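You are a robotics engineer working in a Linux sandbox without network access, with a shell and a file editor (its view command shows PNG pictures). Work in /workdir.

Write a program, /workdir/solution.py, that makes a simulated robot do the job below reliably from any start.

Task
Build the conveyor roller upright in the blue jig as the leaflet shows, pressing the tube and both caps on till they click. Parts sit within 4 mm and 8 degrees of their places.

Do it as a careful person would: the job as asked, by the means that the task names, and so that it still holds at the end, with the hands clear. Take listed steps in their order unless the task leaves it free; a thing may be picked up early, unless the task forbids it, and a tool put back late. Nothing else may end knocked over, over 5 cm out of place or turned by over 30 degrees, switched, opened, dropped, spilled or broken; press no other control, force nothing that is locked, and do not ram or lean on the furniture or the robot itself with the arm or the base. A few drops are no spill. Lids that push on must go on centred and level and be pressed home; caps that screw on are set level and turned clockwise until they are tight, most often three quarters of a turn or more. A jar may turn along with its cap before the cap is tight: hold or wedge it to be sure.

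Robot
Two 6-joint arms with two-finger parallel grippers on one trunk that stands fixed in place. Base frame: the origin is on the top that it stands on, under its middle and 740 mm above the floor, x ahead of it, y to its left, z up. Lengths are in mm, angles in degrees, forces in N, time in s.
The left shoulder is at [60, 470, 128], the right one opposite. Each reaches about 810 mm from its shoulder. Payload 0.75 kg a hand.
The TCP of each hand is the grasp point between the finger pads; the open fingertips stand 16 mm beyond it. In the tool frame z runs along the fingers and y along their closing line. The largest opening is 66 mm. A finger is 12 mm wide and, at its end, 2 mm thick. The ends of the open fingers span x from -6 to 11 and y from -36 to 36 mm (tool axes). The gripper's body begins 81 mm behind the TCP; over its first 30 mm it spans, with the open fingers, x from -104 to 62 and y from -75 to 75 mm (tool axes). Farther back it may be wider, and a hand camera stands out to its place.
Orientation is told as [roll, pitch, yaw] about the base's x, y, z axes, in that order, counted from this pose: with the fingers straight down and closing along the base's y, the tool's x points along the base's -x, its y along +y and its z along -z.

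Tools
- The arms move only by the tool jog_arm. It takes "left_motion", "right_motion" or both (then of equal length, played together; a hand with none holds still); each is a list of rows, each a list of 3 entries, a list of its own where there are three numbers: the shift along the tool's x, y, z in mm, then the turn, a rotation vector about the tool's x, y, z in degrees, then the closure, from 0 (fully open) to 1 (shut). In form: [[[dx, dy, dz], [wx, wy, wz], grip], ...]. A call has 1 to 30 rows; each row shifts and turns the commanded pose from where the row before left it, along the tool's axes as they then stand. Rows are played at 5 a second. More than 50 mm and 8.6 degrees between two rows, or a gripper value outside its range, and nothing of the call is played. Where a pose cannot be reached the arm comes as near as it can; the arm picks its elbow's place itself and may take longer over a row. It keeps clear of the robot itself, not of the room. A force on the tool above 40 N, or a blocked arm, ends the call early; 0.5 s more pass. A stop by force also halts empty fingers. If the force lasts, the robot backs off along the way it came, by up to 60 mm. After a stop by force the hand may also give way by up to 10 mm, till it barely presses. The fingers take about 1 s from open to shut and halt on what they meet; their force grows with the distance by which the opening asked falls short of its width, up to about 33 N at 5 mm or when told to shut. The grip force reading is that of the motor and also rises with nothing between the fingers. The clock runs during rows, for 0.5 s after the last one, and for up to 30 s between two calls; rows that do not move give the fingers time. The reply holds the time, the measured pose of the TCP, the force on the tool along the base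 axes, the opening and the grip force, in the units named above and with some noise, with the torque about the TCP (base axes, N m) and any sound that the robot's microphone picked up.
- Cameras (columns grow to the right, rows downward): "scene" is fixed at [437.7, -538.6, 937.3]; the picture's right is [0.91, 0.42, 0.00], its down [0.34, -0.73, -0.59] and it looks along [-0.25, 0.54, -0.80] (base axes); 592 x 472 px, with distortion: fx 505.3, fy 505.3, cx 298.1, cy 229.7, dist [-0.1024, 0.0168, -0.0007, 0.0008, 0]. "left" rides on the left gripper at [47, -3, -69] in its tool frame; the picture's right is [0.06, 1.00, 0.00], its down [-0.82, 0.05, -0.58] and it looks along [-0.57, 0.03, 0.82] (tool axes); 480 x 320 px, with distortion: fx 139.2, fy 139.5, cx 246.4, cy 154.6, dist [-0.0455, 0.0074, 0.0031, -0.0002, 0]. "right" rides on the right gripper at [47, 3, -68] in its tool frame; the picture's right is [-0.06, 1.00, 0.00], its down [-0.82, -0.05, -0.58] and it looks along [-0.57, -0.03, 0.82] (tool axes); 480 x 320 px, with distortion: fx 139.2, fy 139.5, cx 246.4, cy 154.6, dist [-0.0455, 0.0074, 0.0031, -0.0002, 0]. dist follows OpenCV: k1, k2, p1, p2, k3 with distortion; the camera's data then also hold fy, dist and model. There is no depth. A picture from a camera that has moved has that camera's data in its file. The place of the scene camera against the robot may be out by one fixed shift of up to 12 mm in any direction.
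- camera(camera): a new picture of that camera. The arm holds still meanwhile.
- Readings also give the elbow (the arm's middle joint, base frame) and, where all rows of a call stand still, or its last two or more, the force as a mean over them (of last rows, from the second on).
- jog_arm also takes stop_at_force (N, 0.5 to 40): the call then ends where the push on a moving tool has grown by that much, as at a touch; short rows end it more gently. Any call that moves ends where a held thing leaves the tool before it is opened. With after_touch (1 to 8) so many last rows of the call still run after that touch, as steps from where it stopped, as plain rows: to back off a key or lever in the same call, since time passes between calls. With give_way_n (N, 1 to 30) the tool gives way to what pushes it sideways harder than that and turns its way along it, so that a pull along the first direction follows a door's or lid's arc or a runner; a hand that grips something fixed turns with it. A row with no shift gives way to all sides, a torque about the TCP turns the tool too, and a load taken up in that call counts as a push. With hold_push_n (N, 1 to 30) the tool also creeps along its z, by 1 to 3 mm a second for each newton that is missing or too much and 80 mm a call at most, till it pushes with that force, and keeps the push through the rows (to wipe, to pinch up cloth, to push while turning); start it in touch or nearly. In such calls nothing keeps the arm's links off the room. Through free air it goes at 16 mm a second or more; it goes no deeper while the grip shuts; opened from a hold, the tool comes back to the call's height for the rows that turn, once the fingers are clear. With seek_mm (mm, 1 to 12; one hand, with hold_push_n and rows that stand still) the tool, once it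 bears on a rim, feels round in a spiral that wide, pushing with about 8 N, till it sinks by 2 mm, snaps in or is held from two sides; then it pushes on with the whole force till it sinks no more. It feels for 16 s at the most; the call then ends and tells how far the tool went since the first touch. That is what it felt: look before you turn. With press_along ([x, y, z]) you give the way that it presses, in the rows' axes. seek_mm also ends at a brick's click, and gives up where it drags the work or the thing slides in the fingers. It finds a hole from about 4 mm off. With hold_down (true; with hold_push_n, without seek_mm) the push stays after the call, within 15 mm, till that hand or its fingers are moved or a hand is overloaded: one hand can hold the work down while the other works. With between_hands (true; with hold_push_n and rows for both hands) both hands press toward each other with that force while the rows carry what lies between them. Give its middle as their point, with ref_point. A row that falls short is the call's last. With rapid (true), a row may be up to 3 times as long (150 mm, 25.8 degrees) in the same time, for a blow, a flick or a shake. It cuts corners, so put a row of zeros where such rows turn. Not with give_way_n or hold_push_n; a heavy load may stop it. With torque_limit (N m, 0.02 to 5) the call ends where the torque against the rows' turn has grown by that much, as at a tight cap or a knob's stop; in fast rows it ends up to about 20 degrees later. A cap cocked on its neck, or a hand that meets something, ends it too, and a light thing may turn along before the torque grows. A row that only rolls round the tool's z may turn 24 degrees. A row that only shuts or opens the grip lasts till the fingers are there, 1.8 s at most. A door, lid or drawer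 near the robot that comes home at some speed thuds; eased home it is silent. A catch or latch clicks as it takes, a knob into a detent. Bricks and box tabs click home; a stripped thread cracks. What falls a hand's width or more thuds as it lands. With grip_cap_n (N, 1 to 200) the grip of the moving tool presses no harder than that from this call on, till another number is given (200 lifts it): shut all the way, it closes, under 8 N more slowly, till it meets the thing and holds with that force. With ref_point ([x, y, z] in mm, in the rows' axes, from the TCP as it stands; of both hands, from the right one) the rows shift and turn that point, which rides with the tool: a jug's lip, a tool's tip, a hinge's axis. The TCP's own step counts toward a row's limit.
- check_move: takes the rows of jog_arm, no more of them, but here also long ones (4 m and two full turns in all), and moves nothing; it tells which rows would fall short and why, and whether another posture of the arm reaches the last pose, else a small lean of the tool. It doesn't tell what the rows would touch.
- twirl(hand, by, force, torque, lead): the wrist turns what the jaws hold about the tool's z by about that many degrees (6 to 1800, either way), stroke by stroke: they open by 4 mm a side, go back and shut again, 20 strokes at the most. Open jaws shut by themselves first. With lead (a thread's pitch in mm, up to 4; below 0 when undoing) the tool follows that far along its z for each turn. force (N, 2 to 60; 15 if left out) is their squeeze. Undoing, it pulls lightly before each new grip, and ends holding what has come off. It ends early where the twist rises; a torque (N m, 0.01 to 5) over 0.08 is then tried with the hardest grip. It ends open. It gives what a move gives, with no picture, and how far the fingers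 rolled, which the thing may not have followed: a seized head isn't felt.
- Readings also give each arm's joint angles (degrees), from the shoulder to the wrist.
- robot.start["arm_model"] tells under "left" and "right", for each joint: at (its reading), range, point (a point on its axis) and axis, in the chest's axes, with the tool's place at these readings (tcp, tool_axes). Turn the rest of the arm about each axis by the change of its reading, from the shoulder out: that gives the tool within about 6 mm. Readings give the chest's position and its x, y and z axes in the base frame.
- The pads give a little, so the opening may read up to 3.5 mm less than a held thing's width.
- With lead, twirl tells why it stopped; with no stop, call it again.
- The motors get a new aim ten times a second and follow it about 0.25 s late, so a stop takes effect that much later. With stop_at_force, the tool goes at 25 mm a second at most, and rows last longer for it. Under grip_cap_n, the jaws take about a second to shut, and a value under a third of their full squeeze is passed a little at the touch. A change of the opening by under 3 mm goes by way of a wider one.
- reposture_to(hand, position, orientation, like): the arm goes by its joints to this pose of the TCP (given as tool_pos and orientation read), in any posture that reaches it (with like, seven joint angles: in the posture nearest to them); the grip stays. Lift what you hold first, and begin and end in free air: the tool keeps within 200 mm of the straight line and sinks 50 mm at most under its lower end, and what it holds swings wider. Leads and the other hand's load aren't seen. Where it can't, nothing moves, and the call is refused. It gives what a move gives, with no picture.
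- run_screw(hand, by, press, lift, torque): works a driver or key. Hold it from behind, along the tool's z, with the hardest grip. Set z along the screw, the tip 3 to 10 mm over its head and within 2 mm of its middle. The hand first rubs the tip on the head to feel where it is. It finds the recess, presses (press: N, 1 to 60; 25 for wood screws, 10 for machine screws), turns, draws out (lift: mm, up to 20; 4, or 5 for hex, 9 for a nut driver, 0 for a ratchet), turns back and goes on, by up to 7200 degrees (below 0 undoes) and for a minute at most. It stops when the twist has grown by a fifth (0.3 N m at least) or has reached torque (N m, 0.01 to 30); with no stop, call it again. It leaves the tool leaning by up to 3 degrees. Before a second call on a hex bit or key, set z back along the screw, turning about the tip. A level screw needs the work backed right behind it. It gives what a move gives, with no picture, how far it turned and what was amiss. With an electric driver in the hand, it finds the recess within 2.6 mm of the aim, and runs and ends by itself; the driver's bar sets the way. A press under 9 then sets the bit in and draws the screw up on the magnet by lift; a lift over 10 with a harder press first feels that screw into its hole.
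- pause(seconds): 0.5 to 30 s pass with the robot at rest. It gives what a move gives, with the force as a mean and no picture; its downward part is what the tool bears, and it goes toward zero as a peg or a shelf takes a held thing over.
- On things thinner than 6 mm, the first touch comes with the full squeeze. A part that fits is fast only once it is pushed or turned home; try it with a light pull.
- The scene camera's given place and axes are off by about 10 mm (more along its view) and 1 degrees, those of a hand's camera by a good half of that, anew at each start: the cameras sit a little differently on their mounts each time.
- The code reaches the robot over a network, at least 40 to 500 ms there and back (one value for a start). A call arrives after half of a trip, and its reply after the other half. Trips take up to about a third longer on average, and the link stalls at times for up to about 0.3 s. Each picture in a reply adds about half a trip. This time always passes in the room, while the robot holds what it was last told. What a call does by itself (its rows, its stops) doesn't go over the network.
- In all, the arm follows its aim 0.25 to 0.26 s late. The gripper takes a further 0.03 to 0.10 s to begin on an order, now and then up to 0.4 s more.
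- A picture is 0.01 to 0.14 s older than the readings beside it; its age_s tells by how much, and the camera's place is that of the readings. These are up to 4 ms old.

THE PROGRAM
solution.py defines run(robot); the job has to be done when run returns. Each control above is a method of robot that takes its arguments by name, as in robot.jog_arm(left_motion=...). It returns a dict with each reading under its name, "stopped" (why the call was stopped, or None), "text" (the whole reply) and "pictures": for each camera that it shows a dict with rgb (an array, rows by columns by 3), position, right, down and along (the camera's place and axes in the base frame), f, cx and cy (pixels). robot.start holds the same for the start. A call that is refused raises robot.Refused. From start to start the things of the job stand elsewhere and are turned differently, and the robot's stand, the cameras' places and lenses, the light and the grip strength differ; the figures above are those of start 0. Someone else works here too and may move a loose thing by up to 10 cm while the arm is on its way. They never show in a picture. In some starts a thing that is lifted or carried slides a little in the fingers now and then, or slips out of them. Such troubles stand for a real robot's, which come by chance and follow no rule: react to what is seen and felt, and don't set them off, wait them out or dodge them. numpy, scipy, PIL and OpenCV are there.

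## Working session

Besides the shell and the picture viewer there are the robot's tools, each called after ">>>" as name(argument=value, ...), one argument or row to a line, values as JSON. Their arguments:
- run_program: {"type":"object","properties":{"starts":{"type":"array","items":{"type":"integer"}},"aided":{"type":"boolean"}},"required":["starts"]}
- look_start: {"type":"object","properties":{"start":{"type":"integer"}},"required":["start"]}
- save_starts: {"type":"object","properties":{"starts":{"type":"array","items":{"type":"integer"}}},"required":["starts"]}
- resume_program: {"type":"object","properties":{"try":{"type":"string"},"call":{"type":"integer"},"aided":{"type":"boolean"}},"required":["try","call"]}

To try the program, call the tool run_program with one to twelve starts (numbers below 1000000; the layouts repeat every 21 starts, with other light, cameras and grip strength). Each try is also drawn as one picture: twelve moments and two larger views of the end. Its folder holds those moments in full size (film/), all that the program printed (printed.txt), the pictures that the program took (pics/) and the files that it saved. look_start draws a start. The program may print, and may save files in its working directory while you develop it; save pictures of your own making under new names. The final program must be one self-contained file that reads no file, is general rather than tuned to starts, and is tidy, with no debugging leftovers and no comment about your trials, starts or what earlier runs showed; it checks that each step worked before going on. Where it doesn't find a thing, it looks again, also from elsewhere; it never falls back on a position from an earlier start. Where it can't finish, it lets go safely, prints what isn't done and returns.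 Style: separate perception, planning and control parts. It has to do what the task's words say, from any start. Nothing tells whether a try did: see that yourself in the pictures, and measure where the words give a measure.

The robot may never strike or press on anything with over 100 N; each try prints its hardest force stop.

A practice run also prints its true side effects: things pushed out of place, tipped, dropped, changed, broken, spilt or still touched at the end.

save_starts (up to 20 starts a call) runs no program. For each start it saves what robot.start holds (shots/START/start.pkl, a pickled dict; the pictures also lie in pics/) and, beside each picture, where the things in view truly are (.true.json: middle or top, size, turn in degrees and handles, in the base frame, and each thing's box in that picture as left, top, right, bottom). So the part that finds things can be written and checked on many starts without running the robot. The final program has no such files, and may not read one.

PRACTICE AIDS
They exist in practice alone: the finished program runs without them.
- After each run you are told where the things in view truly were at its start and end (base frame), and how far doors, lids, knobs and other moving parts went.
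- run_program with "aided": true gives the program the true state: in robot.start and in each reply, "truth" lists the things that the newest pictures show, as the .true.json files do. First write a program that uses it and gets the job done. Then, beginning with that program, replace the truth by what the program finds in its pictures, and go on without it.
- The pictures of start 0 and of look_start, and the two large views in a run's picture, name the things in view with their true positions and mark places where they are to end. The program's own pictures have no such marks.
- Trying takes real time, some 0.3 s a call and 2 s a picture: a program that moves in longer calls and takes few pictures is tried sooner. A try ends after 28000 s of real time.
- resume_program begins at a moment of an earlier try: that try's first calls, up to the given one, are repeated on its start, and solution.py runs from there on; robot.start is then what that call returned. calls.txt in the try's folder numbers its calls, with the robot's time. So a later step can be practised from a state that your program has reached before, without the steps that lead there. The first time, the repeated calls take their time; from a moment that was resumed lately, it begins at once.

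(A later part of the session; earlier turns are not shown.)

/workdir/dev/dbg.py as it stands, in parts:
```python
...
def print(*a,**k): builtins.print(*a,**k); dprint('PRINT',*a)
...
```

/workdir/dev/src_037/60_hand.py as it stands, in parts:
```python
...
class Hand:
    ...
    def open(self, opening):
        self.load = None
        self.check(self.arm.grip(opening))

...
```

```bash
cd /workdir/runs; cat 038_start75/printed.txt; grep -n "==\|!!" 038_start75/debug.txt | cut -c1-220 | head -120; cat ../dev/dbg.py
```

```text
Trying again: the pulley left the fingers.
Trying again: the pulley isn't where it was.
Trying again: the pulley left the fingers.
Trying again: the pulley isn't where it was.
Trying again: the pulley left the fingers.
Trying again: the tube left the fingers.
Trying again: the tube left the fingers.
Trying again: the fingers can't get down to the tube.
Trying again: the yellow cap left the fingers.
The roller is built.
21:== fetch spindle left real 107 truth ([488.0, 445.0, 104.0], 0)
50:== deliver spindle left real 146 truth ([489.0, 444.0, 195.0], 1)
85:== inspect spindle left real 192 truth ([237.0, 272.0, 110.0], 0)
87:== fetch pulley left real 194 truth ([495.0, 346.0, 23.0], 0)
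105:== deliver pulley left real 220 truth ([495.0, 345.0, 67.0], 0)
107:   !!SLIP at [299.6, 245.6, 272.7] [353.0, -472.1, 334.9]
108:   !! jog_arm call 94 t 138.1 stopped stopped in row 19 (left hand): the held thing left the tool; the commanded pose is now the measured one heard thud
113:== search pulley left real 235 truth ([-12.0, 88.0, 24.0], 84)
120:== examine pulley left real 262 truth ([-12.0, 88.0, 24.0], 84)
130:== fetch pulley left real 285 truth ([-12.0, 88.0, 24.0], 84)
142:== search pulley left real 320 truth ([-12.0, 88.0, 24.0], 84)
150:== examine pulley left real 348 truth ([-12.0, 88.0, 24.0], 84)
160:== fetch pulley left real 370 truth ([-12.0, 88.0, 24.0], 84)
183:== deliver pulley left real 424 truth ([-11.0, 87.0, 71.0], 85)
184:== put_down pulley left real 424 truth ([-11.0, 87.0, 71.0], 85)
202:== examine pulley left real 473 truth ([362.0, 360.0, 24.0], 84)
211:== fetch pulley left real 486 truth ([362.0, 360.0, 24.0], 84)
236:   !!SLIP at [355.8, 377.1, 74.3] [353.2, -471.9, 334.7]
237:   !! jog_arm call 212 t 371.1 stopped stopped in row 4 (left hand): the held thing left the tool; the commanded pose is now the measured one heard None
242:== fetch pulley left real 534 truth ([359.0, 363.0, 23.0], 0)
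253:== search pulley left real 559 truth ([359.0, 363.0, 23.0], 0)
260:== examine pulley left real 579 truth ([359.0, 363.0, 23.0], 0)
271:== fetch pulley left real 595 truth ([359.0, 363.0, 23.0], 0)
290:== deliver pulley left real 613 truth ([361.0, 364.0, 69.0], 0)
291:   !!SLIP at [362.5, 359.2, 299.2] [353.2, -471.9, 334.7]
292:   !! jog_arm call 262 t 458.3 stopped stopped in row 14 (left hand): the held thing left the tool; the commanded pose is now the measured one heard thud
297:== search pulley left real 620 truth ([301.0, 119.0, 23.0], 180)
298:== examine pulley left real 621 truth ([301.0, 119.0, 23.0], 180)
306:== fetch pulley left real 635 truth ([301.0, 119.0, 23.0], 180)
314:== fetch pulley left real 660 truth ([301.0, 119.0, 23.0], 180)
341:== deliver pulley left real 700 truth ([302.0, 120.0, 69.0], 179)
342:== put_down pulley left real 700 truth ([302.0, 120.0, 69.0], 179)
361:== examine pulley left real 748 truth ([361.0, 368.0, 24.0], 85)
371:== fetch pulley left real 760 truth ([361.0, 368.0, 24.0], 85)
402:== deliver pulley left real 804 truth ([358.0, 375.0, 70.0], 85)
403:== put_down pulley left real 804 truth ([358.0, 375.0, 70.0], 85)
422:== examine pulley left real 847 truth ([363.0, 363.0, 23.0], 0)
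433:== fetch pulley left real 860 truth ([363.0, 363.0, 23.0], 0)
456:== deliver pulley left real 881 truth ([362.0, 363.0, 68.0], 0)
494:== inspect pulley left real 920 truth ([237.0, 272.0, 65.0], 0)
496:== fetch tube left real 921 truth ([170.0, -54.0, 50.0], 0)
504:== fetch tube left real 932 truth ([170.0, -54.0, 50.0], 0)
524:== deliver tube left real 950 truth ([171.0, -54.0, 87.0], 1)
526:   !!SLIP at [176.3, 4.0, 209.9] [353.2, -471.9, 334.7]
527:   !! jog_arm call 451 t 744.7 stopped stopped in row 4 (left hand): the held thing left the tool; the commanded pose is now the measured one heard None
532:== search tube left real 958 truth ([102.0, -327.0, 25.0], 90)
539:== examine tube left real 982 truth ([102.0, -327.0, 25.0], 90)
551:== fetch tube right real 994 truth ([102.0, -327.0, 25.0], 90)
554:== drag_out tube right real 1015 truth ([102.0, -327.0, 25.0], 90)
568:== examine tube right real 1042 truth ([203.0, -339.0, 25.0], 90)
582:== fetch tube right real 1052 truth ([203.0, -339.0, 25.0], 90)
603:== deliver tube right real 1091 truth ([203.0, -340.0, 70.0], 90)
604:== put_down tube right real 1091 truth ([203.0, -340.0, 70.0], 90)
606:   !!SLIP at [355.1, 472.3, 325.3] [236.7, -101.4, 183.1]
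607:   !! jog_arm call 515 t 889.0 stopped stopped in row 30 (right hand): the held thing left the tool; the commanded pose is now the measured one heard thud, thud
612:== search tube right real 1125 truth ([278.0, -81.0, 25.0], 90)
619:== examine tube right real 1149 truth ([278.0, -81.0, 25.0], 90)
633:== fetch tube right real 1162 truth ([278.0, -81.0, 25.0], 90)
654:== deliver tube right real 1198 truth ([278.0, -82.0, 69.0], 90)
655:== put_down tube right real 1198 truth ([278.0, -82.0, 69.0], 90)
673:== examine tube right real 1237 truth ([130.0, 112.0, 25.0], 90)
689:== fetch tube left real 1256 truth ([130.0, 112.0, 25.0], 90)
695:== fetch tube left real 1276 truth ([130.0, 112.0, 25.0], 90)
716:== deliver tube left real 1309 truth ([129.0, 112.0, 70.0], 90)
717:== put_down tube left real 1309 truth ([129.0, 112.0, 70.0], 90)
735:== examine tube left real 1355 truth ([125.0, -16.0, 50.0], 0)
744:== fetch tube right real 1373 truth ([125.0, -16.0, 50.0], 0)
760:== fetch tube left real 1397 truth ([125.0, -16.0, 50.0], 0)
785:== deliver tube left real 1416 truth ([125.0, -16.0, 92.0], 0)
833:   !! jog_arm call 703 t 1195.5 stopped None heard snap
839:== fetch yellow cap left real 1466 truth ([104.0, 212.0, 14.0], 0)
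857:== deliver yellow cap left real 1483 truth ([104.0, 212.0, 60.0], 0)
858:   !!SLIP at [92.4, 208.6, 250.8] [343.2, -468.6, 341.8]
859:   !! jog_arm call 723 t 1219.6 stopped stopped in row 7 (left hand): the held thing left the tool; the commanded pose is now the measured one heard thud
864:== search yellow cap left real 1490 truth ([94.0, 211.0, 14.0], 0)
871:== examine yellow cap left real 1510 truth ([94.0, 211.0, 14.0], 0)
885:== fetch yellow cap left real 1530 truth ([94.0, 211.0, 14.0], 0)
903:== deliver yellow cap left real 1552 truth ([96.0, 211.0, 59.0], 1)
941:   !! jog_arm call 792 t 1310.5 stopped None heard snap
947:== fetch red cap left real 1599 truth ([263.0, 188.0, 10.0], 0)
965:== deliver red cap left real 1614 truth ([264.0, 187.0, 55.0], 0)
993:   !! jog_arm call 833 t 1350.7 stopped None heard snap


# ======================= debug instrumentation (not part of the program) =======================
import pickle, builtins, time as _time, traceback, sys as _sys
from PIL import Image, ImageDraw
np.set_printoptions(precision=1, suppress=True, linewidth=220)
_dbg=open('debug.txt','w'); LOG=[]; TRUTH={}; _N=[0]; _T0=_time.time(); _JOB=[]; _FITS=[]
def dprint(*a,**k): builtins.print(*a,**k,file=_dbg,flush=True)
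def print(*a,**k): builtins.print(*a,**k); dprint('PRINT',*a)
KEY=dict(zip(PARTS,('steel','black','roller','yellow','red')))
def _truth(r):
    for t in r.get('truth') or []: TRUTH[t['name'].split()[0]]=t
def _tr(part):
    t=TRUTH.get(KEY[part]); return t and (t['centre'],t['tilt'])
class _Robot:
    def __init__(s,r): s._r=r; s.start=r.start; s.Refused=r.Refused; s.calls=0; _truth(r.start)
    def __getattr__(s,n):
        def call(**k):
            r=getattr(s._r,n)(**k); s.calls+=1; _truth(r)
            if n=='camera': _N[0]+=1; LOG.append(('pic',_N[0],k['camera'],r))
            if r.get('stopped') and 'left the tool' in r['stopped']: dprint('   !!SLIP at',r['left_tool_pos'],r['right_tool_pos'])
            if r.get('stopped') or r.get('heard'): dprint('   !!',n,'call',s.calls,'t',r.get('time'),'stopped',r.get('stopped'),'heard',r.get('heard'))
            ex={a:b for a,b in r.items() if not a.startswith(('left_','right_','chest','left joints','right joints')) and a not in('text','truth','pictures','time','stopped','heard','taken')}
            ex.pop('stops so far',0)
            if ex and not r.get('stopped'): dprint('   !!extra',n,ex)
            return r
        return call
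def _overlay(fit,name,z=3):
    view=fit.scene(fit.x)[0][0]; tr=[t for t in fit.traces(range(fit.fitted)) if t.picture==0]; box=(140,0,350,230)
    im=Image.fromarray((255*(view.rgb/255.)**.7).astype(np.uint8)).crop(box); im=im.resize((int(im.width*z),int(im.height*z)),Image.BICUBIC); d=ImageDraw.Draw(im)
    for t in tr:
        for u,v in (t.pixels+.5-box[:2])*z: d.ellipse([u-.6,v-.6,u+.6,v+.6],fill=[(255,0,255),(0,255,255),(255,255,0),(255,128,0),(255,0,0),(0,255,0)][t.body%6])
    im.save(f'ov_{_N[0]:03d}_{name}.jpg',quality=88)
def _wrap(cls,name,before=None,after=None):
    f=getattr(cls,name)
    def g(self,*a,**k):
        c=before(self,*a,**k) if before else None
        r=f(self,*a,**k)
        if after: after(self,r,c,*a,**k)
        return r
    setattr(cls,name,g)
def _fa(s,r,c,*a,**k):
    _FITS.append(r); who=[_sys._getframe(i).f_locals.get('self') for i in (2,3)]
    if len(_FITS)<3 and not any(f.name=='recognise' for f in traceback.extract_stack()): _overlay(r,''.join(type(w).__name__[0] for w in who if w)+str(len(_FITS)))
_wrap(Fit,'solve',after=_fa)
def _tb(s,view,load=None,key=None):
    _FITS.clear(); LOG.append(('target',_N[0],pickle.dumps(dict(bodies=[(_SN[sh],p.p,p.R) for sh,p in s.bodies],cov=s.covariance,last=s.last and (s.last.p,s.last.R),skew=s.eye.skew.R,mount=(s.eye.mount.p,s.eye.mount.R),nominal=(s.eye.nominal.p,s.eye.nominal.R),opening=view.fingers.half*2,load=load and (load.part.name,load.pose.p,load.pose.R),key=key and _SN[key]))))
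_SN={globals()[n]:n for n in 'JIG HOLDER SPINDLE PULLEY TUBE BEARING_CAP SPINDLE_CAP'.split()}
def _ta(s,r,c,view,load=None,key=None):
    if any(f.name=='recognise' for f in traceback.extract_stack()):
        if r and s.fit.share>.5: dprint(f'      hyp pic{_N[0]} merit {s.fit.merit:.0f} share {s.fit.share:.2f}',s.bodies[0][0].middle(s.base),s.base.axis)
        return
    for f in _FITS: dprint(f'  pic{_N[0]} target',r,'d',f.x[:3],'yaw %.1f'%f.x[3],'dskew',f.x[4:7],'own',f.x[10:],'sup',(100*f.support).astype(int),f.shown,'skew',rotvec(s.eye.skew.R),'base',s.base.p)
_wrap(Target,'update',_tb,_ta)
def _lb(s,view):
    _FITS.clear(); LOG.append(('load',_N[0],(s.part.name,s.pose.p,s.pose.R,view.eye.mount.p,view.eye.mount.R,view.fingers.half*2)))
def _la(s,r,c,view):
    dprint(f'  pic{_N[0]} load',r,*[(f.x,int(100*f.support[0]),int(f.shown[0])) for f in _FITS[:2]],[round(float(f.merit)) for f in _FITS],'H',s.pose.p,'slant %.1f'%s.slant,'truth',_tr(s.part))
_wrap(Load,'update',_lb,_la)
_wrap(Eye,'calibrate',after=lambda s,r,c,v:dprint('mount',s.mount.p,rotvec(s.nominal.R.T@s.mount.R),_FITS[-1].support))
def _ga(s,r,c,*poses,**k):
    g=poses[-1]; p=s.pose; who=_sys._getframe(2).f_code.co_name
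    dprint(f'      {who} t{s.arm.reply["time"]} c{s.link.robot.calls} p',p.p,'err',p.p-g.p,rotvec(p.R@g.R.T),'F',np.array(s.arm.reply[s.arm.side+'_contact_force']),'w',s.arm.opening,*(('foot',(p@s.load.pose).p) if s.load else ()))
_wrap(Hand,'go',after=_ga)
def _mb(s,*a,**k): return s.kin.joints(s.pose),s.kin.joints(s.sent),s.reply['time']
_wrap(Arm,'move',_mb,lambda s,r,c,goals,*a,**k:LOG.append(('move',s.side,c,s.kin.joints(goals[-1]),s.kin.joints(s.sent),s.kin.joints(s.pose),s.reply['time'],k,r,s.friction.middle)))
def _pa(s,r,c,poses,*a,**k):
    if _sys._getframe(2).f_code.co_name=='push_home': dprint(f'      press c{s.link.robot.calls} p',s.pose.p,'F',np.array(s.reply[s.side+'_contact_force']),'w',s.opening)
_wrap(Arm,'play',after=_pa)
_wrap(Arm,'grip',after=lambda s,r,c,o:dprint('   grip',o,'->',s.opening,s.reply[s.side+'_grip_force']))
for _n in ('grasp','peep','enter','feel_in','push_home','let_go','set_down','swing_up'):
    if hasattr(Hand,_n): _wrap(Hand,_n,before=lambda s,*a,_n=_n,**k:dprint(' -',_n,s.load and _tr(s.load.part)))
for _n in ('fetch','deliver','inspect','search','put_down','look_over_stack','press_again','examine','drag_out'):
    if hasattr(Job,_n): _wrap(Job,_n,before=lambda s,part,*a,_n=_n,**k:dprint('==',_n,part.name,s.side,'real %.0f'%(_time.time()-_T0),'truth',_tr(part)))
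_nm=next_move
def next_move(planners,part,*a):
    cell=planners[0].cell; m=_nm(planners,part,*a); dprint('  plan',m and (m.side,round(float(m.cost),1),m.stance,m.direct),'pose',cell.loose[part].p,cell.loose[part].axis); return m
def _sa(s,r,c):
    c=s.cell; dprint('survey jig',c.jig.p,'leaflet',c.leaflet and (c.leaflet.p,round(float(azimuth(c.leaflet.R[:,0])))),'skews',[rotvec(h.eye.skew.R) for h in s.hands.values()])
    for p,q in c.loose.items(): dprint('   ',p.name,q.p,_tr(p))
_wrap(Job,'survey',after=_sa)
_run=run
def run(robot):
    try: _run(_Robot(robot))
    except Exception as e: dprint(traceback.format_exc()); builtins.print('CRASH',repr(e))
    finally:
        dprint('END real %.0f cpu %.0f'%(_time.time()-_T0,_time.process_time())); pickle.dump(LOG,open('log.pkl','wb'))
```

```bash
cd /workdir/runs; ls 038_start75 | grep -v "^ov_" | head -20; sed -n 86,112p 038_start1011/debug.txt | cut -c1-260
```

```text
calls.txt
debug.txt
film
film.png
log.pkl
pics
printed.txt
solution.py
== inspect spindle right real 142 truth ([131.0, -25.0, 110.0], 0)
  pic17 target True d [-0.2 -0.  -0.3] yaw -0.0 dskew [-0.  -0.1  0. ] own [-0.6  0.3 -2.2] sup [80 69] [141  81] skew [0.4 0.1 3.1] base [128.5 -28.9   0.8]
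== fetch pulley right real 143 truth ([155.0, -160.0, 23.0], 0)
  plan ('right', 1.5, array([ 156.1, -159.4,   51.1,  105. ,   10. ,    0. ]), True) pose [ 156.5 -160.7    0. ] [0. 0. 1.]
   grip 66.0 -> 66.0 0.0
      follow t114.0 c80 p [125.9 -45.8 243.4] err [-1.5 -0.5  2.6] [ 0.4  0.6 -0. ] F [1.5 9.2 5. ] w 66.0
      follow t116.8 c81 p [ 155.1 -159.5  134.9] err [-1.  -0.1  4.9] [ 0.8  0.3 -0.4] F [2.9 6.7 1.5] w 66.0
      follow t117.6 c82 p [ 154.9 -160.   125.1] err [-1.2 -0.6 -1. ] [0.3 0.5 0.1] F [0.4 1.1 3.9] w 66.0
  pic18 target True d [ 2.1 -0.3  0.6] yaw -0.0 dskew [-0.2  1.   0. ] own [] sup [72] [202] skew [0.7 0.3 3.3] base [ 154.6 -161.6    0.6]
 - grasp None
      grasp t120.0 c84 p [ 153.7 -160.1   71.8] err [-0.5  0.1 -0.9] [ 0.1  0.  -0.3] F [0.2 1.7 3.2] w 66.0
  pic19 target False d [0.2 0.1 0. ] yaw -0.0 dskew [ 0.  0. -0.] own [] sup [6] [203] skew [0.7 0.3 3.3] base [ 154.6 -161.6    0.6]
  pic19 target False d [-6.1  8.8  5.5] yaw 0.0 dskew [0.8 0.6 0. ] own [] sup [12] [209] skew [0.7 0.3 3.3] base [ 154.6 -161.6    0.6]
PRINT Trying again: the camera doesn't show what was expected.
      relax t121.6 c86 p [ 153.1 -160.9   71.4] err [-0.6 -0.8 -0.4] [-0.3  0.1  0. ] F [-1.7 -2.4 -2. ] w 66.0
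   grip 66.0 -> 66.0 0.1
      rise t125.0 c88 p [ 152.1 -161.   244.1] err [-0.7 -0.5  1.1] [ 0.1  0.1 -0.1] F [-0.8 -3.6 -4.9] w 66.0
== fetch pulley right real 160 truth ([94.0, -149.0, 23.0], 0)
  plan ('right', 1.7, array([ 155.8, -160.9,   51.1,   30. ,   10. ,    0. ]), True) pose [ 154.6 -161.6    0. ] [ 0. -0.  1.]
   grip 66.0 -> 66.0 0.0
      follow t131.7 c90 p [ 155.  -160.8  189. ] err [-0.8  0.1 -1. ] [-0.2  0.3  0.2] F [ 0.8 -0.3  2.6] w 66.0
      follow t133.1 c91 p [ 155.3 -160.6  125.8] err [-0.5  0.3 -0.3] [-0.1  0.1 -0.4] F [0.2 1.5 2.9] w 66.0
  pic20 target False d [-13.5   3.   -0.4] yaw -0.0 dskew [ 0.4 -0.4 -0. ] own [] sup [7] [196] skew [ 0.8 -0.3  3.3] base [ 154.6 -161.6    0. ]
  pic20 target False d [-18.   18.2   3.3] yaw -0.0 dskew [ 3.1  1.5 -0.1] own [] sup [11] [200] skew [ 0.8 -0.3  3.3] base [ 154.6 -161.6    0. ]
== fetch pulley right real 170 truth ([94.0, -149.0, 23.0], 0)
  plan ('right', 3.6, array([  88.7, -149.6,   51.1,  165. ,   10. ,    0. ]), True) pose [  90. -150.    0.] [0. 0. 1.]
   grip 66.0 -> 66.0 0.1
```

```bash
cd /workdir/dev; cat src/33_track.py; grep -n "def shows_colour" -A25 src/*.py
```

```text
# ---------------------------------------------------------------------------------------------
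# Perception: measuring things against the hand
# ---------------------------------------------------------------------------------------------

WELL_SEEN = 0.42      # share of an outline that has to lie on edges


def covariance_of(*spreads):
    return np.diag(np.hstack(spreads) ** 2.0)


def best_fit(scene, fitted, usual, wide):
    """The fit within the usual covariance, unless that is poor and one within the wide one is clearly better."""
    fit = Fit(scene, fitted, usual).solve()
    if wide is None or fit.share > 0.68:
        return fit
    other = Fit(scene, fitted, wide).solve()
    return other if other.merit > fit.merit + max(0.08 * fit.shown.sum(), 9) else fit


class Eye:
    """A hand's camera: where it sits on the gripper (`mount`), and how that is turned against its readings (`skew`)."""

    def __init__(self, picture, reading):
        self.nominal = self.mount = reading.inverse() @ View(picture).camera
        self.skew = Pose()
        self.skews = []              # as measured in other postures

    def forget_posture(self):
        """Goes back to the skew that is usual for this hand."""
        self.skews = self.skews + [rotvec(self.skew.R)]
        self.skew = Pose(R=turn(np.median(self.skews, 0)))

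    def view(self, picture, opening):
        view = View(picture)
        view.eye, view.reading, view.fingers = self, view.camera @ self.nominal.inverse(), Fingers(opening)
        self.place(view)
        return view

    def place(self, view):
        view.tool = view.reading @ self.skew
        view.camera = view.tool @ self.mount

    def calibrate(self, views):
        """Finds the mount from the fingers in the pictures. Returns whether they showed well."""
        def mount(depth, x):
            return self.nominal @ Pose(x[:3] + vec(0, 0, depth), turn(x[3:]))

        def fit(depth):
            return Fit(lambda x: [(view, mount(depth, x), [(view.fingers, Pose())]) for view in views], 1,
                       covariance_of(5, 5, 2, [0.4] * 3)).solve(strong=50.0)

        fits = {depth: fit(depth) for depth in range(-24, 25, 4)}
        depth = max(fits, key=lambda depth: fits[depth].merit)
        self.mount = mount(depth, fits[depth].x)
        for view in views:
            self.place(view)
        return fits[depth].share > 0.8


class Target:
    """Bodies that stand one on the other, followed from picture to picture as one arm's readings place them.

    Unknown are their common shift and yaw, the skew of the hand, and the lean and the rise of each body.
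    """

    def __init__(self, eye, bodies, spread, depth=4.0):
        eye.forget_posture()
        self.eye, self.bodies = eye, [bodies[0]]
        self.last = self.fit = None      # the reading and the fit of the last picture taken in
        self.covariance = covariance_of(spread, spread, depth, 6, 1.4, 1.4, 1.0, 0.05, 0.05, 0.05)
        for body in bodies[1:]:
            self.add(body)

    def add(self, body, lean=0.6, rise=0.3):
        self.bodies = self.bodies + [body]
        self.covariance = block_diag(self.covariance, covariance_of(lean, lean, rise))

    def remove_last(self):
        self.bodies, self.covariance = self.bodies[:-1], self.covariance[:-3, :-3]

    @property
    def base(self):
        return self.bodies[0][1]

    @property
    def level(self):
        """The height of the bench under the bodies."""
        return self.bodies[0][0].bottom(self.base)

    @property
    def last_pose(self):
        return self.bodies[-1][1]

    @property
    def last_shape(self):
        return self.bodies[-1][0]

    def pose_of(self, shape):
        return dict(self.bodies)[shape]

    def gate_of(self, shape):
        return self.pose_of(shape).apply(shape.gate * UP)

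    def placed(self, x):
        pivot = self.bodies[0][0].middle(self.base)
        return [(shape, pose.turned(vec(*own[:2], x[3] * (k == 0)), pivot).shifted(x[:3] + own[2] * UP))
                for k, ((shape, pose), own) in enumerate(zip(self.bodies, x[7:].reshape(-1, 3)))]

    def drift(self, reading):
        """What the readings' errors may have changed by since the last picture."""
        step = Pose() if self.last is None else self.last.inverse() @ reading
        way = norm(step.p) + 3 * norm(rotvec(step.R))
        return covariance_of([0.2 + 0.015 * way] * 3, 0, [0.08 + 0.004 * way] * 3, [0] * 3 * len(self.bodies))

    def update(self, view, load=None, key=None):
        """Takes in a picture, if the bodies show well in it and the `key` shape among them. Returns whether they did."""
        in_hand = [(view.fingers, Pose())] + ([(load.part.shape, load.pose)] if load else [])

        def skew(x):
            return self.eye.skew @ Pose(R=turn(x[4:7]))

        def scene(x):
            tool = view.reading @ skew(x)
            return [(view, tool @ self.eye.mount, self.placed(x) + [(shape, tool @ pose) for shape, pose in in_hand])]

        covariance = self.covariance + self.drift(view.reading)
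        doubt = covariance_of(5, 5, 4, 5, 2, 2, 0, [0] * 3 * len(self.bodies))
        fit = best_fit(scene, len(self.bodies), covariance, covariance + doubt if key else None)
        keys = [k for k, (shape, _) in enumerate(self.bodies) if shape is key]
        if fit.share < WELL_SEEN or (fit.support[keys] < 0.75 * WELL_SEEN).any():
            return False
        self.bodies, self.eye.skew = self.placed(fit.x), skew(fit.x)
        self.covariance, self.last, self.fit = fit.covariance, view.reading, fit
        return True


class Load:
    """A part in the fingers, with its pose in the tool frame."""

    SLIDE = 11.0       # mm between the guesses at how far it has slid
    SWIVEL = 15.0      # degrees between the guesses at how far it has turned between the pads

    def __init__(self, part, pose):
        self.part, self.pose = part, pose

    @property
    def points(self):
        return self.pose.apply(self.part.shape.hull)

    @property
    def slant(self):
        return float(slant_of(self.pose.axis, np.eye(3)))

    def update(self, view):
        """Measures how the part sits now, for it may have slid or swivelled. Returns whether it showed well."""
        def measure(slide, swivelled):
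            def pose(x):
                return self.pose.shifted(-slide * self.pose.axis).turned(x[3:] + vec(0, swivelled, 0), PADS).shifted(x[:3])

            fit = best_fit(lambda x: [(view, view.eye.mount, [(self.part.shape, pose(x)), (view.fingers, Pose())])], 1,
                           covariance_of(1.5, 0.6, 2, 1.2, 2, 1.2), None if slide else covariance_of(5, 0.8, 7, 2, 8, 2))
            return fit.merit - 4 * (slide > 0), fit.share, pose(fit.x)

        spare = self.part.shape.height - self.pose.local(PADS)[2]
        slides = [(slide, 0) for slide in np.arange(0, max(spare, 1), self.SLIDE)]
        swivels = [(0, k * self.SWIVEL) for k in (-4, -3, -2, -1, 1, 2, 3, 4)]
        for guesses, least in ((slides, WELL_SEEN), (swivels, 1.3 * WELL_SEEN)):
            _, share, pose = max((measure(*guess) for guess in guesses), key=lambda option: option[0])
            if share >= least:
                self.pose = pose
                return True
        return False
src/37_survey.py:148:def shows_colour(view, shape, pose, least=0.35):
src/37_survey.py-149-    """Whether the picture has the shape's colours where it is supposed to be, for edges alone can mislead."""
src/37_survey.py-150-    view.eye.place(view)
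src/37_survey.py-151-    return colours_of(view).match(shape, Pose(R=pose.R), pose.p[None])[1][0] > least
```

```bash
cd /workdir/runs; for d in 0{29,30,31,32,33,34,36,38}_start*; do [ -f $d/debug.txt ] || continue; n=$(grep -c "SLIP" $d/debug.txt); echo -n "$d:$n "; done; echo; for d in 0{29,36,38}_start*; do [ -f $d/debug.txt ] || continue; awk -v d=$d '/^== /{last=$0} /^ - /{sub_=$2} /SLIP/{s=$0; getline; print d, last, "|", s, substr($0,index($0,"heard"))}' $d/debug.txt | sed 's/real [0-9]* //' | cut -c1-220; done
```

```text
029_start52:0 029_start53:0 029_start54:0 029_start55:0 029_start56:0 029_start57:0 029_start58:0 029_start59:0 029_start60:0 029_start61:1 029_start62:0 029_start63:1 030_start61:0 033_start61:1 034_start61:0 036_start53:1 036_start64:0 036_start65:0 036_start66:0 036_start67:0 036_start68:0 036_start69:1 036_start70:0 036_start71:0 036_start72:0 036_start73:0 036_start74:1 038_start1001:0 038_start1006:0 038_start1008:1 038_start1009:1 038_start1010:0 038_start1011:0 038_start75:6 038_start76:1 038_start77:0 038_start78:0 038_start79:0 038_start80:0 
029_start61 == deliver pulley left truth ([48.0, 304.0, 70.0], 0) |    !!SLIP at [53.9, 311.0, 180.8] [347.5, -472.4, 330.4] heard None
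029_start63 == deliver tube left truth ([184.0, -148.0, 91.0], 0) |    !!SLIP at [166.5, -67.0, 277.3] [341.4, -467.8, 336.5] heard None
036_start53 == fetch tube right truth ([233.0, 184.0, 50.0], 0) |    !!SLIP at [226.2, 179.7, 142.0] [347.4, -471.6, 340.9] heard None
036_start69 == fetch tube left truth ([106.0, 121.0, 50.0], 0) |    !!SLIP at [102.5, 122.3, 137.6] [355.9, -472.6, 329.6] heard None
036_start74 == deliver yellow cap left truth ([46.0, 299.0, 58.0], 0) |    !!SLIP at [162.5, 4.1, 261.3] [344.1, -471.6, 342.0] heard thud
038_start1008 == fetch spindle left truth ([20.0, -260.0, 104.0], 0) |    !!SLIP at [355.2, 474.3, 330.3] [18.1, -259.4, 253.4] heard None
038_start1009 == fetch tube left truth ([89.0, 80.0, 50.0], 0) |    !!SLIP at [82.4, 71.3, 141.2] [353.8, -473.1, 332.0] heard None
038_start75 == deliver pulley left truth ([495.0, 345.0, 67.0], 0) |    !!SLIP at [299.6, 245.6, 272.7] [353.0, -472.1, 334.9] heard thud
038_start75 == fetch pulley left truth ([362.0, 360.0, 24.0], 84) |    !!SLIP at [355.8, 377.1, 74.3] [353.2, -471.9, 334.7] heard None
038_start75 == deliver pulley left truth ([361.0, 364.0, 69.0], 0) |    !!SLIP at [362.5, 359.2, 299.2] [353.2, -471.9, 334.7] heard thud
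038_start75 == deliver tube left truth ([171.0, -54.0, 87.0], 1) |    !!SLIP at [176.3, 4.0, 209.9] [353.2, -471.9, 334.7] heard None
038_start75 == put_down tube right truth ([203.0, -340.0, 70.0], 90) |    !!SLIP at [355.1, 472.3, 325.3] [236.7, -101.4, 183.1] heard thud, thud
038_start75 == deliver yellow cap left truth ([104.0, 212.0, 60.0], 0) |    !!SLIP at [92.4, 208.6, 250.8] [343.2, -468.6, 341.8] heard thud
038_start76 == fetch pulley right truth ([119.0, -182.0, 23.0], 0) |    !!SLIP at [356.8, 475.4, 325.2] [122.5, -182.3, 95.6] heard None
```

```bash
cd /workdir/dev; sed -n 1,196p src/10_geom.py | grep -n "def \|class " ; grep -n "class Part" -A45 src/*.py | cut -c1-200; grep -n "OVER_STACK\|SPINDLE_TOP" src/*.py | head -4; grep -n "class Cell" -A45 src/37_survey.py
```

```text
19:def vec(*values):
23:def norm(v):
27:def unit(v):
31:def turn(rotvec):
42:def rotvec(matrix):
46:def angle_between(a, b):
50:def swing(a, b):
56:def wrap(degrees):
60:def grid_of(*axes):
66:def level_grid(half_x, half_y, step):
70:class Pose:
73:    def __init__(self, p=(0, 0, 0), R=None):
77:    def __matmul__(self, other):
80:    def inverse(self):
83:    def apply(self, points):
86:    def local(self, points):
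89:    def shifted(self, shift):
92:    def turned(self, by, about):
96:    def toward(self, other, share):
100:    def axis(self):
104:    def stands(self):
108:    def lies(self):
112:def swivel(yaw, pitch):
119:def azimuth(v):
123:def hand_axes(yaw, lean, roll=0):
128:def pose_of(stance):
133:def stance_of(pose):
139:def way_out(yaw, roll):
144:class Kinematics:
151:    def __init__(self, model, chest):
159:    def links(self, q):
168:    def forward(self, q):
171:    def joints(self, pose):
183:    def margin(self, q):
187:    def polar(self, stance):
193:    def stance(self, polar):
src/20_shapes.py:238:SPINDLE_TOP = 207.0      # above the bench, once it stands in the jig
src/20_shapes.py:239:OVER_STACK = SPINDLE_TOP + 36      # height of a hand whose fingertips are clear of the stack
src/20_shapes.py:247:    Part("pulley", PULLEY, 34.0, 43.2, (SPINDLE,), SPINDLE_TOP, 42.0, False, False),
src/20_shapes.py:248:    Part("tube", TUBE, 73.0, 50.0, (SPINDLE, PULLEY), SPINDLE_TOP, 74.0, True, True),
```

```bash
cd /workdir/runs; grep -h "grip 0 ->" 038_start75/debug.txt | tr '\n' ';'; echo; for d in 038_start76 038_start77 038_start78 038_start1008 036_start74; do grep -h "grip 0 ->" $d/debug.txt | tr '\n' ';'; echo; done; sed -n '95,112p;284,296p;850,863p' 038_start75/debug.txt | cut -c1-230
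```

```text
   grip 0 -> 11.0 33.2;   grip 0 -> 41.8 32.5;   grip 0 -> 48.2 33.2;   grip 0 -> 48.2 32.4;   grip 0 -> 41.8 33.0;   grip 0 -> 48.3 32.3;   grip 0 -> 47.4 29.8;   grip 0 -> 41.8 32.7;   grip 0 -> 49.4 32.8;   grip 0 -> 0.0 26.4;   grip 0 -> 48.8 33.2;   grip 0 -> 49.6 32.5;   grip 0 -> 48.8 32.9;   grip 0 -> 49.4 32.2;   grip 0 -> 34.9 32.6;   grip 0 -> 33.9 33.1;   grip 0 -> 19.8 32.6;
   grip 0 -> 11.2 25.0;   grip 0 -> 42.4 25.0;   grip 0 -> 42.3 24.4;   grip 0 -> 49.7 25.0;   grip 0 -> 35.0 25.3;   grip 0 -> 20.0 24.6;
   grip 0 -> 11.2 32.9;   grip 0 -> 42.0 32.7;   grip 0 -> 49.6 32.6;   grip 0 -> 34.9 32.9;   grip 0 -> 19.7 33.5;
   grip 0 -> 11.2 33.2;   grip 0 -> 42.2 33.2;   grip 0 -> 49.7 32.9;   grip 0 -> 34.8 32.7;   grip 0 -> 19.4 32.9;
   grip 0 -> 11.2 33.2;   grip 0 -> 11.2 33.4;   grip 0 -> 42.2 32.8;   grip 0 -> 49.6 32.4;   grip 0 -> 34.2 33.8;   grip 0 -> 19.8 32.7;
   grip 0 -> 11.2 33.2;   grip 0 -> 42.3 32.8;   grip 0 -> 49.3 32.7;   grip 0 -> 33.9 33.1;
  pic19 target True d [ 0.5  0.1 -0.4] yaw -0.0 dskew [ 0.4  0.  -0. ] own [] sup [77] [191] skew [-3.9  0.   1.4] base [493.8 344.5   1.2]
      lower t124.0 c84 p [495.8 343.4  66.7] err [-0.9 -1.9  0.7] [-0.2  0.1  0. ] F [ 2.6 -1.1  3.3] w 65.9
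      lower t124.8 c85 p [497.2 345.1  59.8] err [ 0.5 -0.2  1.2] [-0.2 -0.1  0. ] F [ 2.2 -1.   3.4] w 65.9
      lower t125.6 c86 p [496.1 345.4  51.5] err [-0.6  0.1  0.3] [0.2 0.1 0. ] F [2.8 0.3 3.2] w 65.9
  pic20 target True d [0.2 0.3 0.2] yaw 0.0 dskew [-0.1 -0.   0. ] own [] sup [71] [190] skew [-3.9  0.   1.4] base [494.  344.8   1.5]
      relax t126.7 c88 p [495.8 344.6  51.3] err [-0.3 -0.8 -0.2] [-0.   0.1 -0. ] F [-2.2  1.1 -1. ] w 65.9
   grip 0 -> 41.8 32.5
      lift t129.4 c90 p [495.3 344.4  56.3] err [-0.7 -0.1 -3.3] [-0.1  0.4  0. ] F [-1.2  0.2 -5.4] w 41.8 foot [493.4 343.9   6.5]
      lift t131.0 c91 p [495.3 344.5  95.1] err [-0.7  0.  -1.5] [-0.1  0.1 -0.1] F [-1.7  0.9 -5.5] w 41.8 foot [493.7 344.   45.3]
  pic21 load True (array([-0.1, -0.1,  0. , -0.3,  0.1,  0. ]), 74, 177) [60] H [ 1.6 -0.1 49.9] slant 0.0 truth ([495.0, 345.0, 67.0], 0)
== deliver pulley left real 220 truth ([495.0, 345.0, 67.0], 0)
      follow t133.7 c93 p [494.9 344.5 189.3] err [-0.4  0.  -0.7] [-0.  -0.   0.1] F [ 0.1  0.2 -5.8] w 41.8 foot [493.2 344.2 139.4]
   !!SLIP at [299.6, 245.6, 272.7] [353.0, -472.1, 334.9]
   !! jog_arm call 94 t 138.1 stopped stopped in row 19 (left hand): the held thing left the tool; the commanded pose is now the measured one heard thud
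PRINT Trying again: the pulley left the fingers.
      relax t141.3 c97 p [301.1 246.  271.9] err [0.1 0.1 0. ] [0.1 0.1 0. ] F [ 2.8 -2.9  0.9] w 0.0
   grip 66.0 -> 65.6 0.0
      rise t143.9 c99 p [300.9 246.3 271.9] err [-0.1  0.   0. ] [0. 0. 0.] F [ 1.9 -2.  -0.8] w 65.6
      settle t449.6 c256 p [359.8 359.9  50. ] err [-0.1 -0.2 -0.9] [-0.1  0.1 -0.2] F [-3.6  0.6  2.1] w 65.9
      relax t450.4 c257 p [360.2 360.1  50. ] err [0.4 0.2 0. ] [ 0.1 -0.1 -0.1] F [ 1.2  0.1 -0.8] w 65.9
   grip 0 -> 41.8 33.0
      lift t452.6 c259 p [358.  360.6  58.6] err [-2.   0.4  0.5] [-0.1  0.  -0. ] F [-0.9 -0.2 -5.9] w 41.8 foot [354.8 361.4   9.5]
      lift t454.0 c260 p [361.3 359.9  95.7] err [ 1.3 -0.3  0.6] [-0.  -0.   0.3] F [-0.2  0.4 -5.5] w 41.8 foot [358.2 360.7  46.6]
  pic61 load True (array([-0.2,  0. , -0.2, -0. , -0.2,  0. ]), 75, 173) [61] H [ 2.9  0.  48.9] slant -0.2 truth ([361.0, 364.0, 69.0], 0)
== deliver pulley left real 613 truth ([361.0, 364.0, 69.0], 0)
   !!SLIP at [362.5, 359.2, 299.2] [353.2, -471.9, 334.7]
   !! jog_arm call 262 t 458.3 stopped stopped in row 14 (left hand): the held thing left the tool; the commanded pose is now the measured one heard thud
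PRINT Trying again: the pulley left the fingers.
      relax t461.5 c265 p [362.4 358.9 298.4] err [0.  0.1 0.1] [ 0.   0.1 -0. ] F [-1.3  0.5 -2.9] w 0.0
   grip 66.0 -> 65.9 0.1
      rise t464.1 c267 p [362.7 359.3 299. ] err [0.1 0.  0.2] [-0.  -0.1 -0. ] F [-3.4  1.8 -5.1] w 65.9
      lower t1212.1 c716 p [ 96.  208.2  38.1] err [-0.1 -0.5  0.3] [-0.  0.  0.] F [ 0.4 -1.3  4. ] w 65.9
  pic142 target True d [ 0.2 -0.3  0. ] yaw 0.0 dskew [ 0.1 -0.1  0. ] own [] sup [78] [219] skew [-3.4  1.7  1.3] base [ 95.5 211.4   2.4]
      relax t1213.1 c718 p [ 96.1 208.2  37.8] err [ 0.1  0.  -0.3] [ 0.  -0.1  0. ] F [-0.5  2.2 -0.7] w 65.9
   grip 0 -> 34.9 32.6
      lift t1215.3 c720 p [ 96.7 207.1  47.9] err [ 0.5 -0.9  1.9] [-0.1 -0.1  0.4] F [ 0.6  0.6 -5.7] w 34.9 foot [ 95.9 210.1  12.5]
      lift t1216.7 c721 p [ 95.3 207.9  83.7] err [-0.9 -0.1  0.7] [0.1 0.  0.1] F [-0.8 -0.3 -5.8] w 34.9 foot [ 94.4 211.1  48.3]
  pic143 load True (array([-0.6, -0. ,  0.1, -0.6,  0.1,  0. ]), 81, 199) [83] H [ 2.7  0.3 35.6] slant 0.2 truth ([104.0, 212.0, 60.0], 0)
== deliver yellow cap left real 1483 truth ([104.0, 212.0, 60.0], 0)
   !!SLIP at [92.4, 208.6, 250.8] [343.2, -468.6, 341.8]
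   !! jog_arm call 723 t 1219.6 stopped stopped in row 7 (left hand): the held thing left the tool; the commanded pose is now the measured one heard thud
PRINT Trying again: the yellow cap left the fingers.
      relax t1222.8 c726 p [ 92.4 208.8 250.4] err [0.  0.  0.1] [0. 0. 0.] F [ 0.1  1.  -1.3] w 0.0
   grip 66.0 -> 65.6 0.1
      rise t1225.8 c728 p [ 91.5 208.8 250.9] err [-0.4  0.   0.3] [-0.  -0.  -0.1] F [ 0.6 -0.2 -1.6] w 65.6
```

```bash
cd /workdir/dev; sed -n 228,275p src/20_shapes.py; sed -n 1,60p src/37_survey.py; cat off.py | head -60; python - <<'EOF'
import pickle
L=pickle.load(open('layouts.pkl','rb')); print(type(L),len(L)); 
k=list(L)[0] if isinstance(L,dict) else 0
print(L[k])
EOF
```

```text
SPINDLE_CAP = Shape([(10.2, 0, 20)], RED, foot=[(6.2, OTHER)])

# The fixed parts of the robot, as wide as it keeps its own hands from them.
MAST = rods(((0, 0, 0), (0, 0, 30), 48), ((0, 0, 20), (-4, 0, 90), 36),
            ((0, 0, 80), (-105, 0, 400), 23), ((-105, 0, 400), (-150, 0, 720), 26))
ARM_BASES = ([(Shape([(116, 0, 90), (72, 90, 150)], DARK), Pose([60, y, 0])) for y in (-470, 470)]
             + rods(*(((-120, y, 30), (0, y, 30), 55) for y in (-470, 470))))

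MAX_OPENING = 66.0
PADS = vec(3, 0, 9)      # the point between the pads, in the tool frame, that is set on a part's axis
SPINDLE_TOP = 207.0      # above the bench, once it stands in the jig
OVER_STACK = SPINDLE_TOP + 36      # height of a hand whose fingertips are clear of the stack
HOLDER_FLOOR = 6.0       # where the spindle's foot is in its holder

# A part is gripped with the fingertips `tips` above its foot, where it is `width` across. On its way down it has
# to find the `gates` of some shapes, the first of them `entry` above the bench; its foot is home at the height `seat`.
Part = namedtuple("Part", "name shape tips width gates entry seat clicks reversible")
PARTS = (
    Part("spindle", SPINDLE, 134.0, 12.0, (JIG,), 42.0, 12.0, False, False),
    Part("pulley", PULLEY, 34.0, 43.2, (SPINDLE,), SPINDLE_TOP, 42.0, False, False),
    Part("tube", TUBE, 73.0, 50.0, (SPINDLE, PULLEY), SPINDLE_TOP, 74.0, True, True),
    Part("yellow cap", BEARING_CAP, 19.5, 36.0, (SPINDLE, TUBE), SPINDLE_TOP, 160.0, True, False),
    Part("red cap", SPINDLE_CAP, 7.0, 20.5, (BEARING_CAP,), SPINDLE_TOP, 191.0, True, False),
)


class Cell:
    """What is known about the things on the bench."""

    def __init__(self):
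        self.jig = self.holder = self.leaflet = None
        self.loose = {}              # part: its pose, for the parts that lie about
        self.mounted = []            # the parts that are home in the jig

    def stack(self, jig=None):
        jig = jig or self.jig
        return [(JIG, jig)] + [(part.shape, jig.shifted(part.seat * UP)) for part in self.mounted]

    def surroundings(self, without=None):
        """All bodies (shape, pose) other than the stack and the part left out."""
        bodies = [(HOLDER, self.holder), (LEAFLET, self.leaflet)]
        bodies += [(part.shape, pose) for part, pose in self.loose.items() if part != without]
        return [body for body in bodies if body[1] is not None]


def gap_to(points, bodies):
    """How far the points are from the nearest of the bodies (shape, pose)."""
    return np.min([np.full(points.shape[:-1], np.inf)] + [shape.distance(pose.local(points)) for shape, pose in bodies], 0)


# ---------------------------------------------------------------------------------------------
# Perception: what stands where on the bench
# ---------------------------------------------------------------------------------------------

SURE = 0.5        # likeness from which a sighting is believed
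PLAIN = 0.75      # and from which there is no need to look further


def colours_of(view, hiders=()):
    return Colours(view, list(hiders) + ([(view.fingers, view.tool)] if view.eye else []))


def off_the_robot(places):
    x, y = places[:, 0], places[:, 1]
    return (np.hypot(x, y) > 50) & (np.hypot(np.maximum(x - 60, 0), abs(y) - 470) > 110)


def in_work_area(places):
    return off_the_robot(places) & ((places[:, :2] > WORK_AREA[0]) & (places[:, :2] < WORK_AREA[1])).all(1)


def adjust(views, sightings):
    """Corrects the cameras and the hands' skews so that the views agree; returns the place of each shape.

    `sightings` lists for each shape (index of the view, sighting).
    """
    eyes = list(dict.fromkeys(view.eye for view in views))
    spread = np.hstack([[4, 4, 3, 3, 3, 3] if eye else [10, 10, 10, 0.7, 0.7, 0.7] for eye in eyes] + [0.3] * 3 * len(views))
    heights = [shape.plate[2] if shape.plate else shape.height / 2 for shape in sightings]
    rays = [(k, i, unit(views[i].camera.local(s.place + heights[k] * UP)), s.score)
            for k, group in enumerate(sightings.values()) for i, s in group]

    def parts_of(x):
        shared, own, places = np.split(x, [6 * len(eyes), len(spread)])
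        return dict(zip(eyes, shared.reshape(-1, 6))), own.reshape(-1, 3), places.reshape(-1, 2)

    def cameras(shared, own):
        for view, wobble in zip(views, own):
            change = Pose(shared[view.eye][:3], turn(shared[view.eye][3:] + wobble))
            yield view.tool @ change @ view.eye.mount if view.eye else view.camera @ change

    def misfit(x):
        shared, own, places = parts_of(x)
        poses = list(cameras(shared, own))
        off = np.array([(unit(poses[i].local([*places[k], heights[k]])) - ray) * score / 0.006 for k, i, ray, score in rays])
        return np.r_[(off / (1 + (off * off).sum(1, keepdims=True) / 4) ** 0.25).ravel(), x[:len(spread)] / spread]

    guess = [np.mean([s.place[:2] for _, s in group], 0) for group in sightings.values()]
    shared, own, places = parts_of(least_squares(misfit, np.hstack([0 * spread] + guess), max_nfev=15).x)
    for view, camera in zip(views, list(cameras(shared, own))):
        view.camera = camera
    for eye in filter(None, eyes):
        eye.skew = eye.skew @ Pose(R=turn(shared[eye][3:]))
    return {shape: vec(*place, 0) for shape, place in zip(sightings, places)}


def spot_all(pictures):
    """The poses of the jig and the standing parts that the pictures (as Colours) show, by shape."""
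import glob,pickle,json,sys,time
for f in sorted(glob.glob('/workdir/dev/src/[1-4]*.py')): exec(compile(open(f).read(),f,'exec'))
from PIL import Image, ImageDraw
from mont import mont
np.set_printoptions(precision=2, suppress=True, linewidth=200)
def readpose(r,side): return Pose(r[side+'_tool_pos'],Rotation.from_euler('xyz',r[side+'_orientation'],degrees=True).as_matrix()@FINGERS_DOWN)
def overlay(fit,i=0,box=None,z=3,size=110):
    tr=[t for t in fit.traces() if t[0]==i]; view=fit.scene(fit.x)[i][0]
    if box is None:
        P=tr[0][5]; c=(P.max(0)+P.min(0))/2 if len(P) else view.middle; box=np.r_[c-size/2,c+size/2].round().astype(int)
    im=Image.fromarray((255*(view.rgb/255.)**.7).astype(np.uint8)).crop(tuple(box)); im=im.resize((int(im.width*z),int(im.height*z)),Image.BICUBIC); d=ImageDraw.Draw(im)
    for t in tr:
        for u,v in (t[5]+.5-box[:2])*z: d.ellipse([u-.6,v-.6,u+.6,v+.6],fill=[(255,0,255),(0,255,255),(255,255,0),(255,128,0)][t[1]%4])
    return np.array(im)
<class 'dict'> 21
{'leaflet': (array([-217.4,  157.4,    0. ]), array([[ 0.21609881, -0.9763715 ,  0.        ],
       [ 0.9763715 ,  0.21609881,  0.        ],
       [ 0.        ,  0.        ,  1.        ]])), 'jig': (array([77.24346101, 39.98223017,  0.        ]), array([[1., 0., 0.],
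       [0., 1., 0.],
       [0., 0., 1.]])), 'steel': (array([  23.67314045, -257.361906  ,    0.        ]), array([[ 1.11022302e-16, -1.00000000e+00,  0.00000000e+00],
       [ 1.00000000e+00,  1.11022302e-16,  0.00000000e+00],
       [ 0.00000000e+00,  0.00000000e+00,  1.00000000e+00]])), 'black': (array([ 196.70810337, -254.76430126,    0.        ]), array([[1., 0., 0.],
       [0., 1., 0.],
       [0., 0., 1.]])), 'roller': (array([ 183.42730764, -147.36921586,    0.        ]), array([[1., 0., 0.],
       [0., 1., 0.],
       [0., 0., 1.]])), 'yellow': (array([143.25317919, 119.73121859,   0.        ]), array([[1., 0., 0.],
       [0., 1., 0.],
       [0., 0., 1.]])), 'red': (array([  95.63784189, -249.86051415,    0.        ]), array([[1., 0., 0.],
       [0., 1., 0.],
       [0., 0., 1.]]))}
```

```bash
cd /workdir/dev; grep -l "route(" *.py; grep -l "layouts.pkl" *.py; ls /workdir/shots | head -30 | tr '\n' ' '; f=$(grep -l "layouts.pkl" t*.py | tail -1); echo $f; cat $f; cat ed.py; sed -n 184,196p src/10_geom.py; grep -n "def ramp" -A4 src/*.py; grep -n "^LEAFLET\|^HOLDER\|^JIG" -A2 src/20_shapes.py
```

```text
clean_037.py
t13.py
t10.py
t11.py
t13.py
0 1 10 100 101 102 103 104 105 106 107 108 109 11 110 111 112 113 114 115 116 117 118 119 12 120 121 122 123 124 t13.py
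from data import *
LAY=pickle.load(open('layouts.pkl','rb'))
NAMES=dict(zip(PARTS,('steel','black','roller','yellow','red')))
st=pickle.load(open('/workdir/shots/0/start.pkl','rb'))
KIN={s:Kinematics(st['arm_model'][s],vec(0,0,128)) for s in('left','right')}
def rods(side):
    k=KIN[side]; e,w,t=k.links(k.joints(pose_of(k.stance(vec(290,0,330,0,0))))); return [(k.shoulder,e,35),(e,w,35),(w,t.p-90*t.axis,100)]
def cell_of(s):
    _,T=survey(s); c=Cell(); c.jig=Pose(*LAY[s]['jig']); t=T['leaflet']; c.leaflet=Pose([*t['centre'][:2],0],turn(t['yaw']*UP))
    c.holder=Pose([*T['steel']['centre'][:2],0],LAY[s]['steel'][1])
    for p,n in NAMES.items(): c.loose[p]=Pose([*T[n]['centre'][:2],T[n]['foot_top_z'][0]])
    return c
if __name__=='__main__':
  for s in map(int,sys.argv[1:]) if sys.argv[1:] else range(21):
    c=cell_of(s); PL={a:Planner(KIN[a],Pose(),rods(b),c) for a,b in(('left','right'),('right','left'))}; o=f'{s:2d}'; t0=time.time()
    at={a:KIN[a].stance(vec(290,0,330,0,0)) for a in KIN}
    for part in PARTS:
        for k in range(3):
            m=next_move(PL,c,part,lambda p:p[:,0]<300)
            if m is None: o+=' | NONE'; break
            P=PL[m.side]; pol=P.kin.polar(m.stance); sl=m.stance[4]
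            r1=P.route(at[m.side],raised(m.stance,hover_rise(part,m.pose)),66,c.surroundings()+c.stack())
            H=pose_of(m.stance).inverse()@m.pose; load=H.apply(part.shape.hull[::2])
            if m.place is None:
                y,cost=P.mounts(part,[sl]); g=gripping(part,c.jig.shifted((part.entry+26)*UP),y[0],sl); g[:3]+=peep_shift(part,y[0],sl); ex=f'>{P.kin.polar(g)[3]:.0f}'
            else: g=raised(P.set_downs(part,m.place,[sl],0)[0][0],40); ex=f'>RELAY{m.place[:2]}'
            r2=P.route(raised(m.stance,45),g,part.width,c.surroundings(part)+c.stack(),load); at[m.side]=g
            f=lambda r,op,b,l=None:'NOROUTE' if r is None else f"{min([99]+[P.assess(x,op,b,load=l)[1].min() for x in r]):.0f}"
            o+=f" | {m.side[0]} {pol[3]:.0f}/{sl:.0f}{ex} c{m.cost:.0f} g{f(r1,66,c.surroundings()+c.stack())},{f(r2,part.width,c.surroundings(part)+c.stack(),load)}"
            if m.place is None: break
            c.loose[part]=Pose(m.place)
        del c.loose[part]; c.mounted.append(part)
    print(o,f'{time.time()-t0:.0f}s')
def sub(f,a,b):
    f='/workdir/dev/'+f; s=open(f).read(); assert s.count(a)==1,(f,a,s.count(a)); open(f,'w').write(s.replace(a,b))
def between(f,a,b,new):
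    f='/workdir/dev/'+f; s=open(f).read(); assert s.count(a)==1,(f,a,s.count(a)); i=s.index(a); j=s.index(b,i) if b else len(s); open(f,'w').write(s[:i]+new+s[j:])
        """Degrees left to the nearest joint limit; negative where a pose is out of reach."""
        return np.minimum((q - self.LOW) * self.WORTH, self.HIGH - q).min(-1)

    def polar(self, stance):
        """A stance as distance and bearing from the shoulder, height, yaw against that bearing, lean and roll."""
        d = stance[..., :2] - self.shoulder[:2]
        _, _, z, yaw, lean, roll = np.moveaxis(stance, -1, 0)
        return np.stack([np.linalg.norm(d, axis=-1), azimuth(d), z, wrap(yaw - azimuth(d)), lean, roll], -1)

    def stance(self, polar):
        radius, bearing, z, yaw, lean, roll = np.moveaxis(polar, -1, 0)
        return np.stack([self.shoulder[0] + radius * np.cos(np.radians(bearing)),
                         self.shoulder[1] + radius * np.sin(np.radians(bearing)), z, bearing + yaw, lean, roll], -1)
src/35_spot.py:12:def ramp(x, zero, one):
src/35_spot.py-13-    return np.clip((x - zero) / (one - zero), 0, 1)
src/35_spot.py-14-
src/35_spot.py-15-
src/35_spot.py-16-def colour_classes(rgb, seen):
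218:LEAFLET = Leaflet()
219:JIG = Shape([(20, 12, 42)], BLUE, top=[(8.2, OTHER), (20, OTHER)], plate=(54.2, 54.2, 12))
220:HOLDER = Shape([(11.7, 5, 32)], WHITE, plate=(20, 30, 5))
221-SPINDLE = Shape([(3.5, 0, 2.5), (5.8, 2.5, 17), (6, 17, 192.5), (3.5, 192.5, 195)], OTHER)      # threaded at its foot
222-PULLEY = Shape([(22.8, 0, 28), (25, 28, 32), (21.6, 32, 44), (19.6, 44, 46)], DARK,
--
240:HOLDER_FLOOR = 6.0       # where the spindle's foot is in its holder
241-
242-# A part is gripped with the fingertips `tips` above its foot, where it is `width` across. On its way down it has
```

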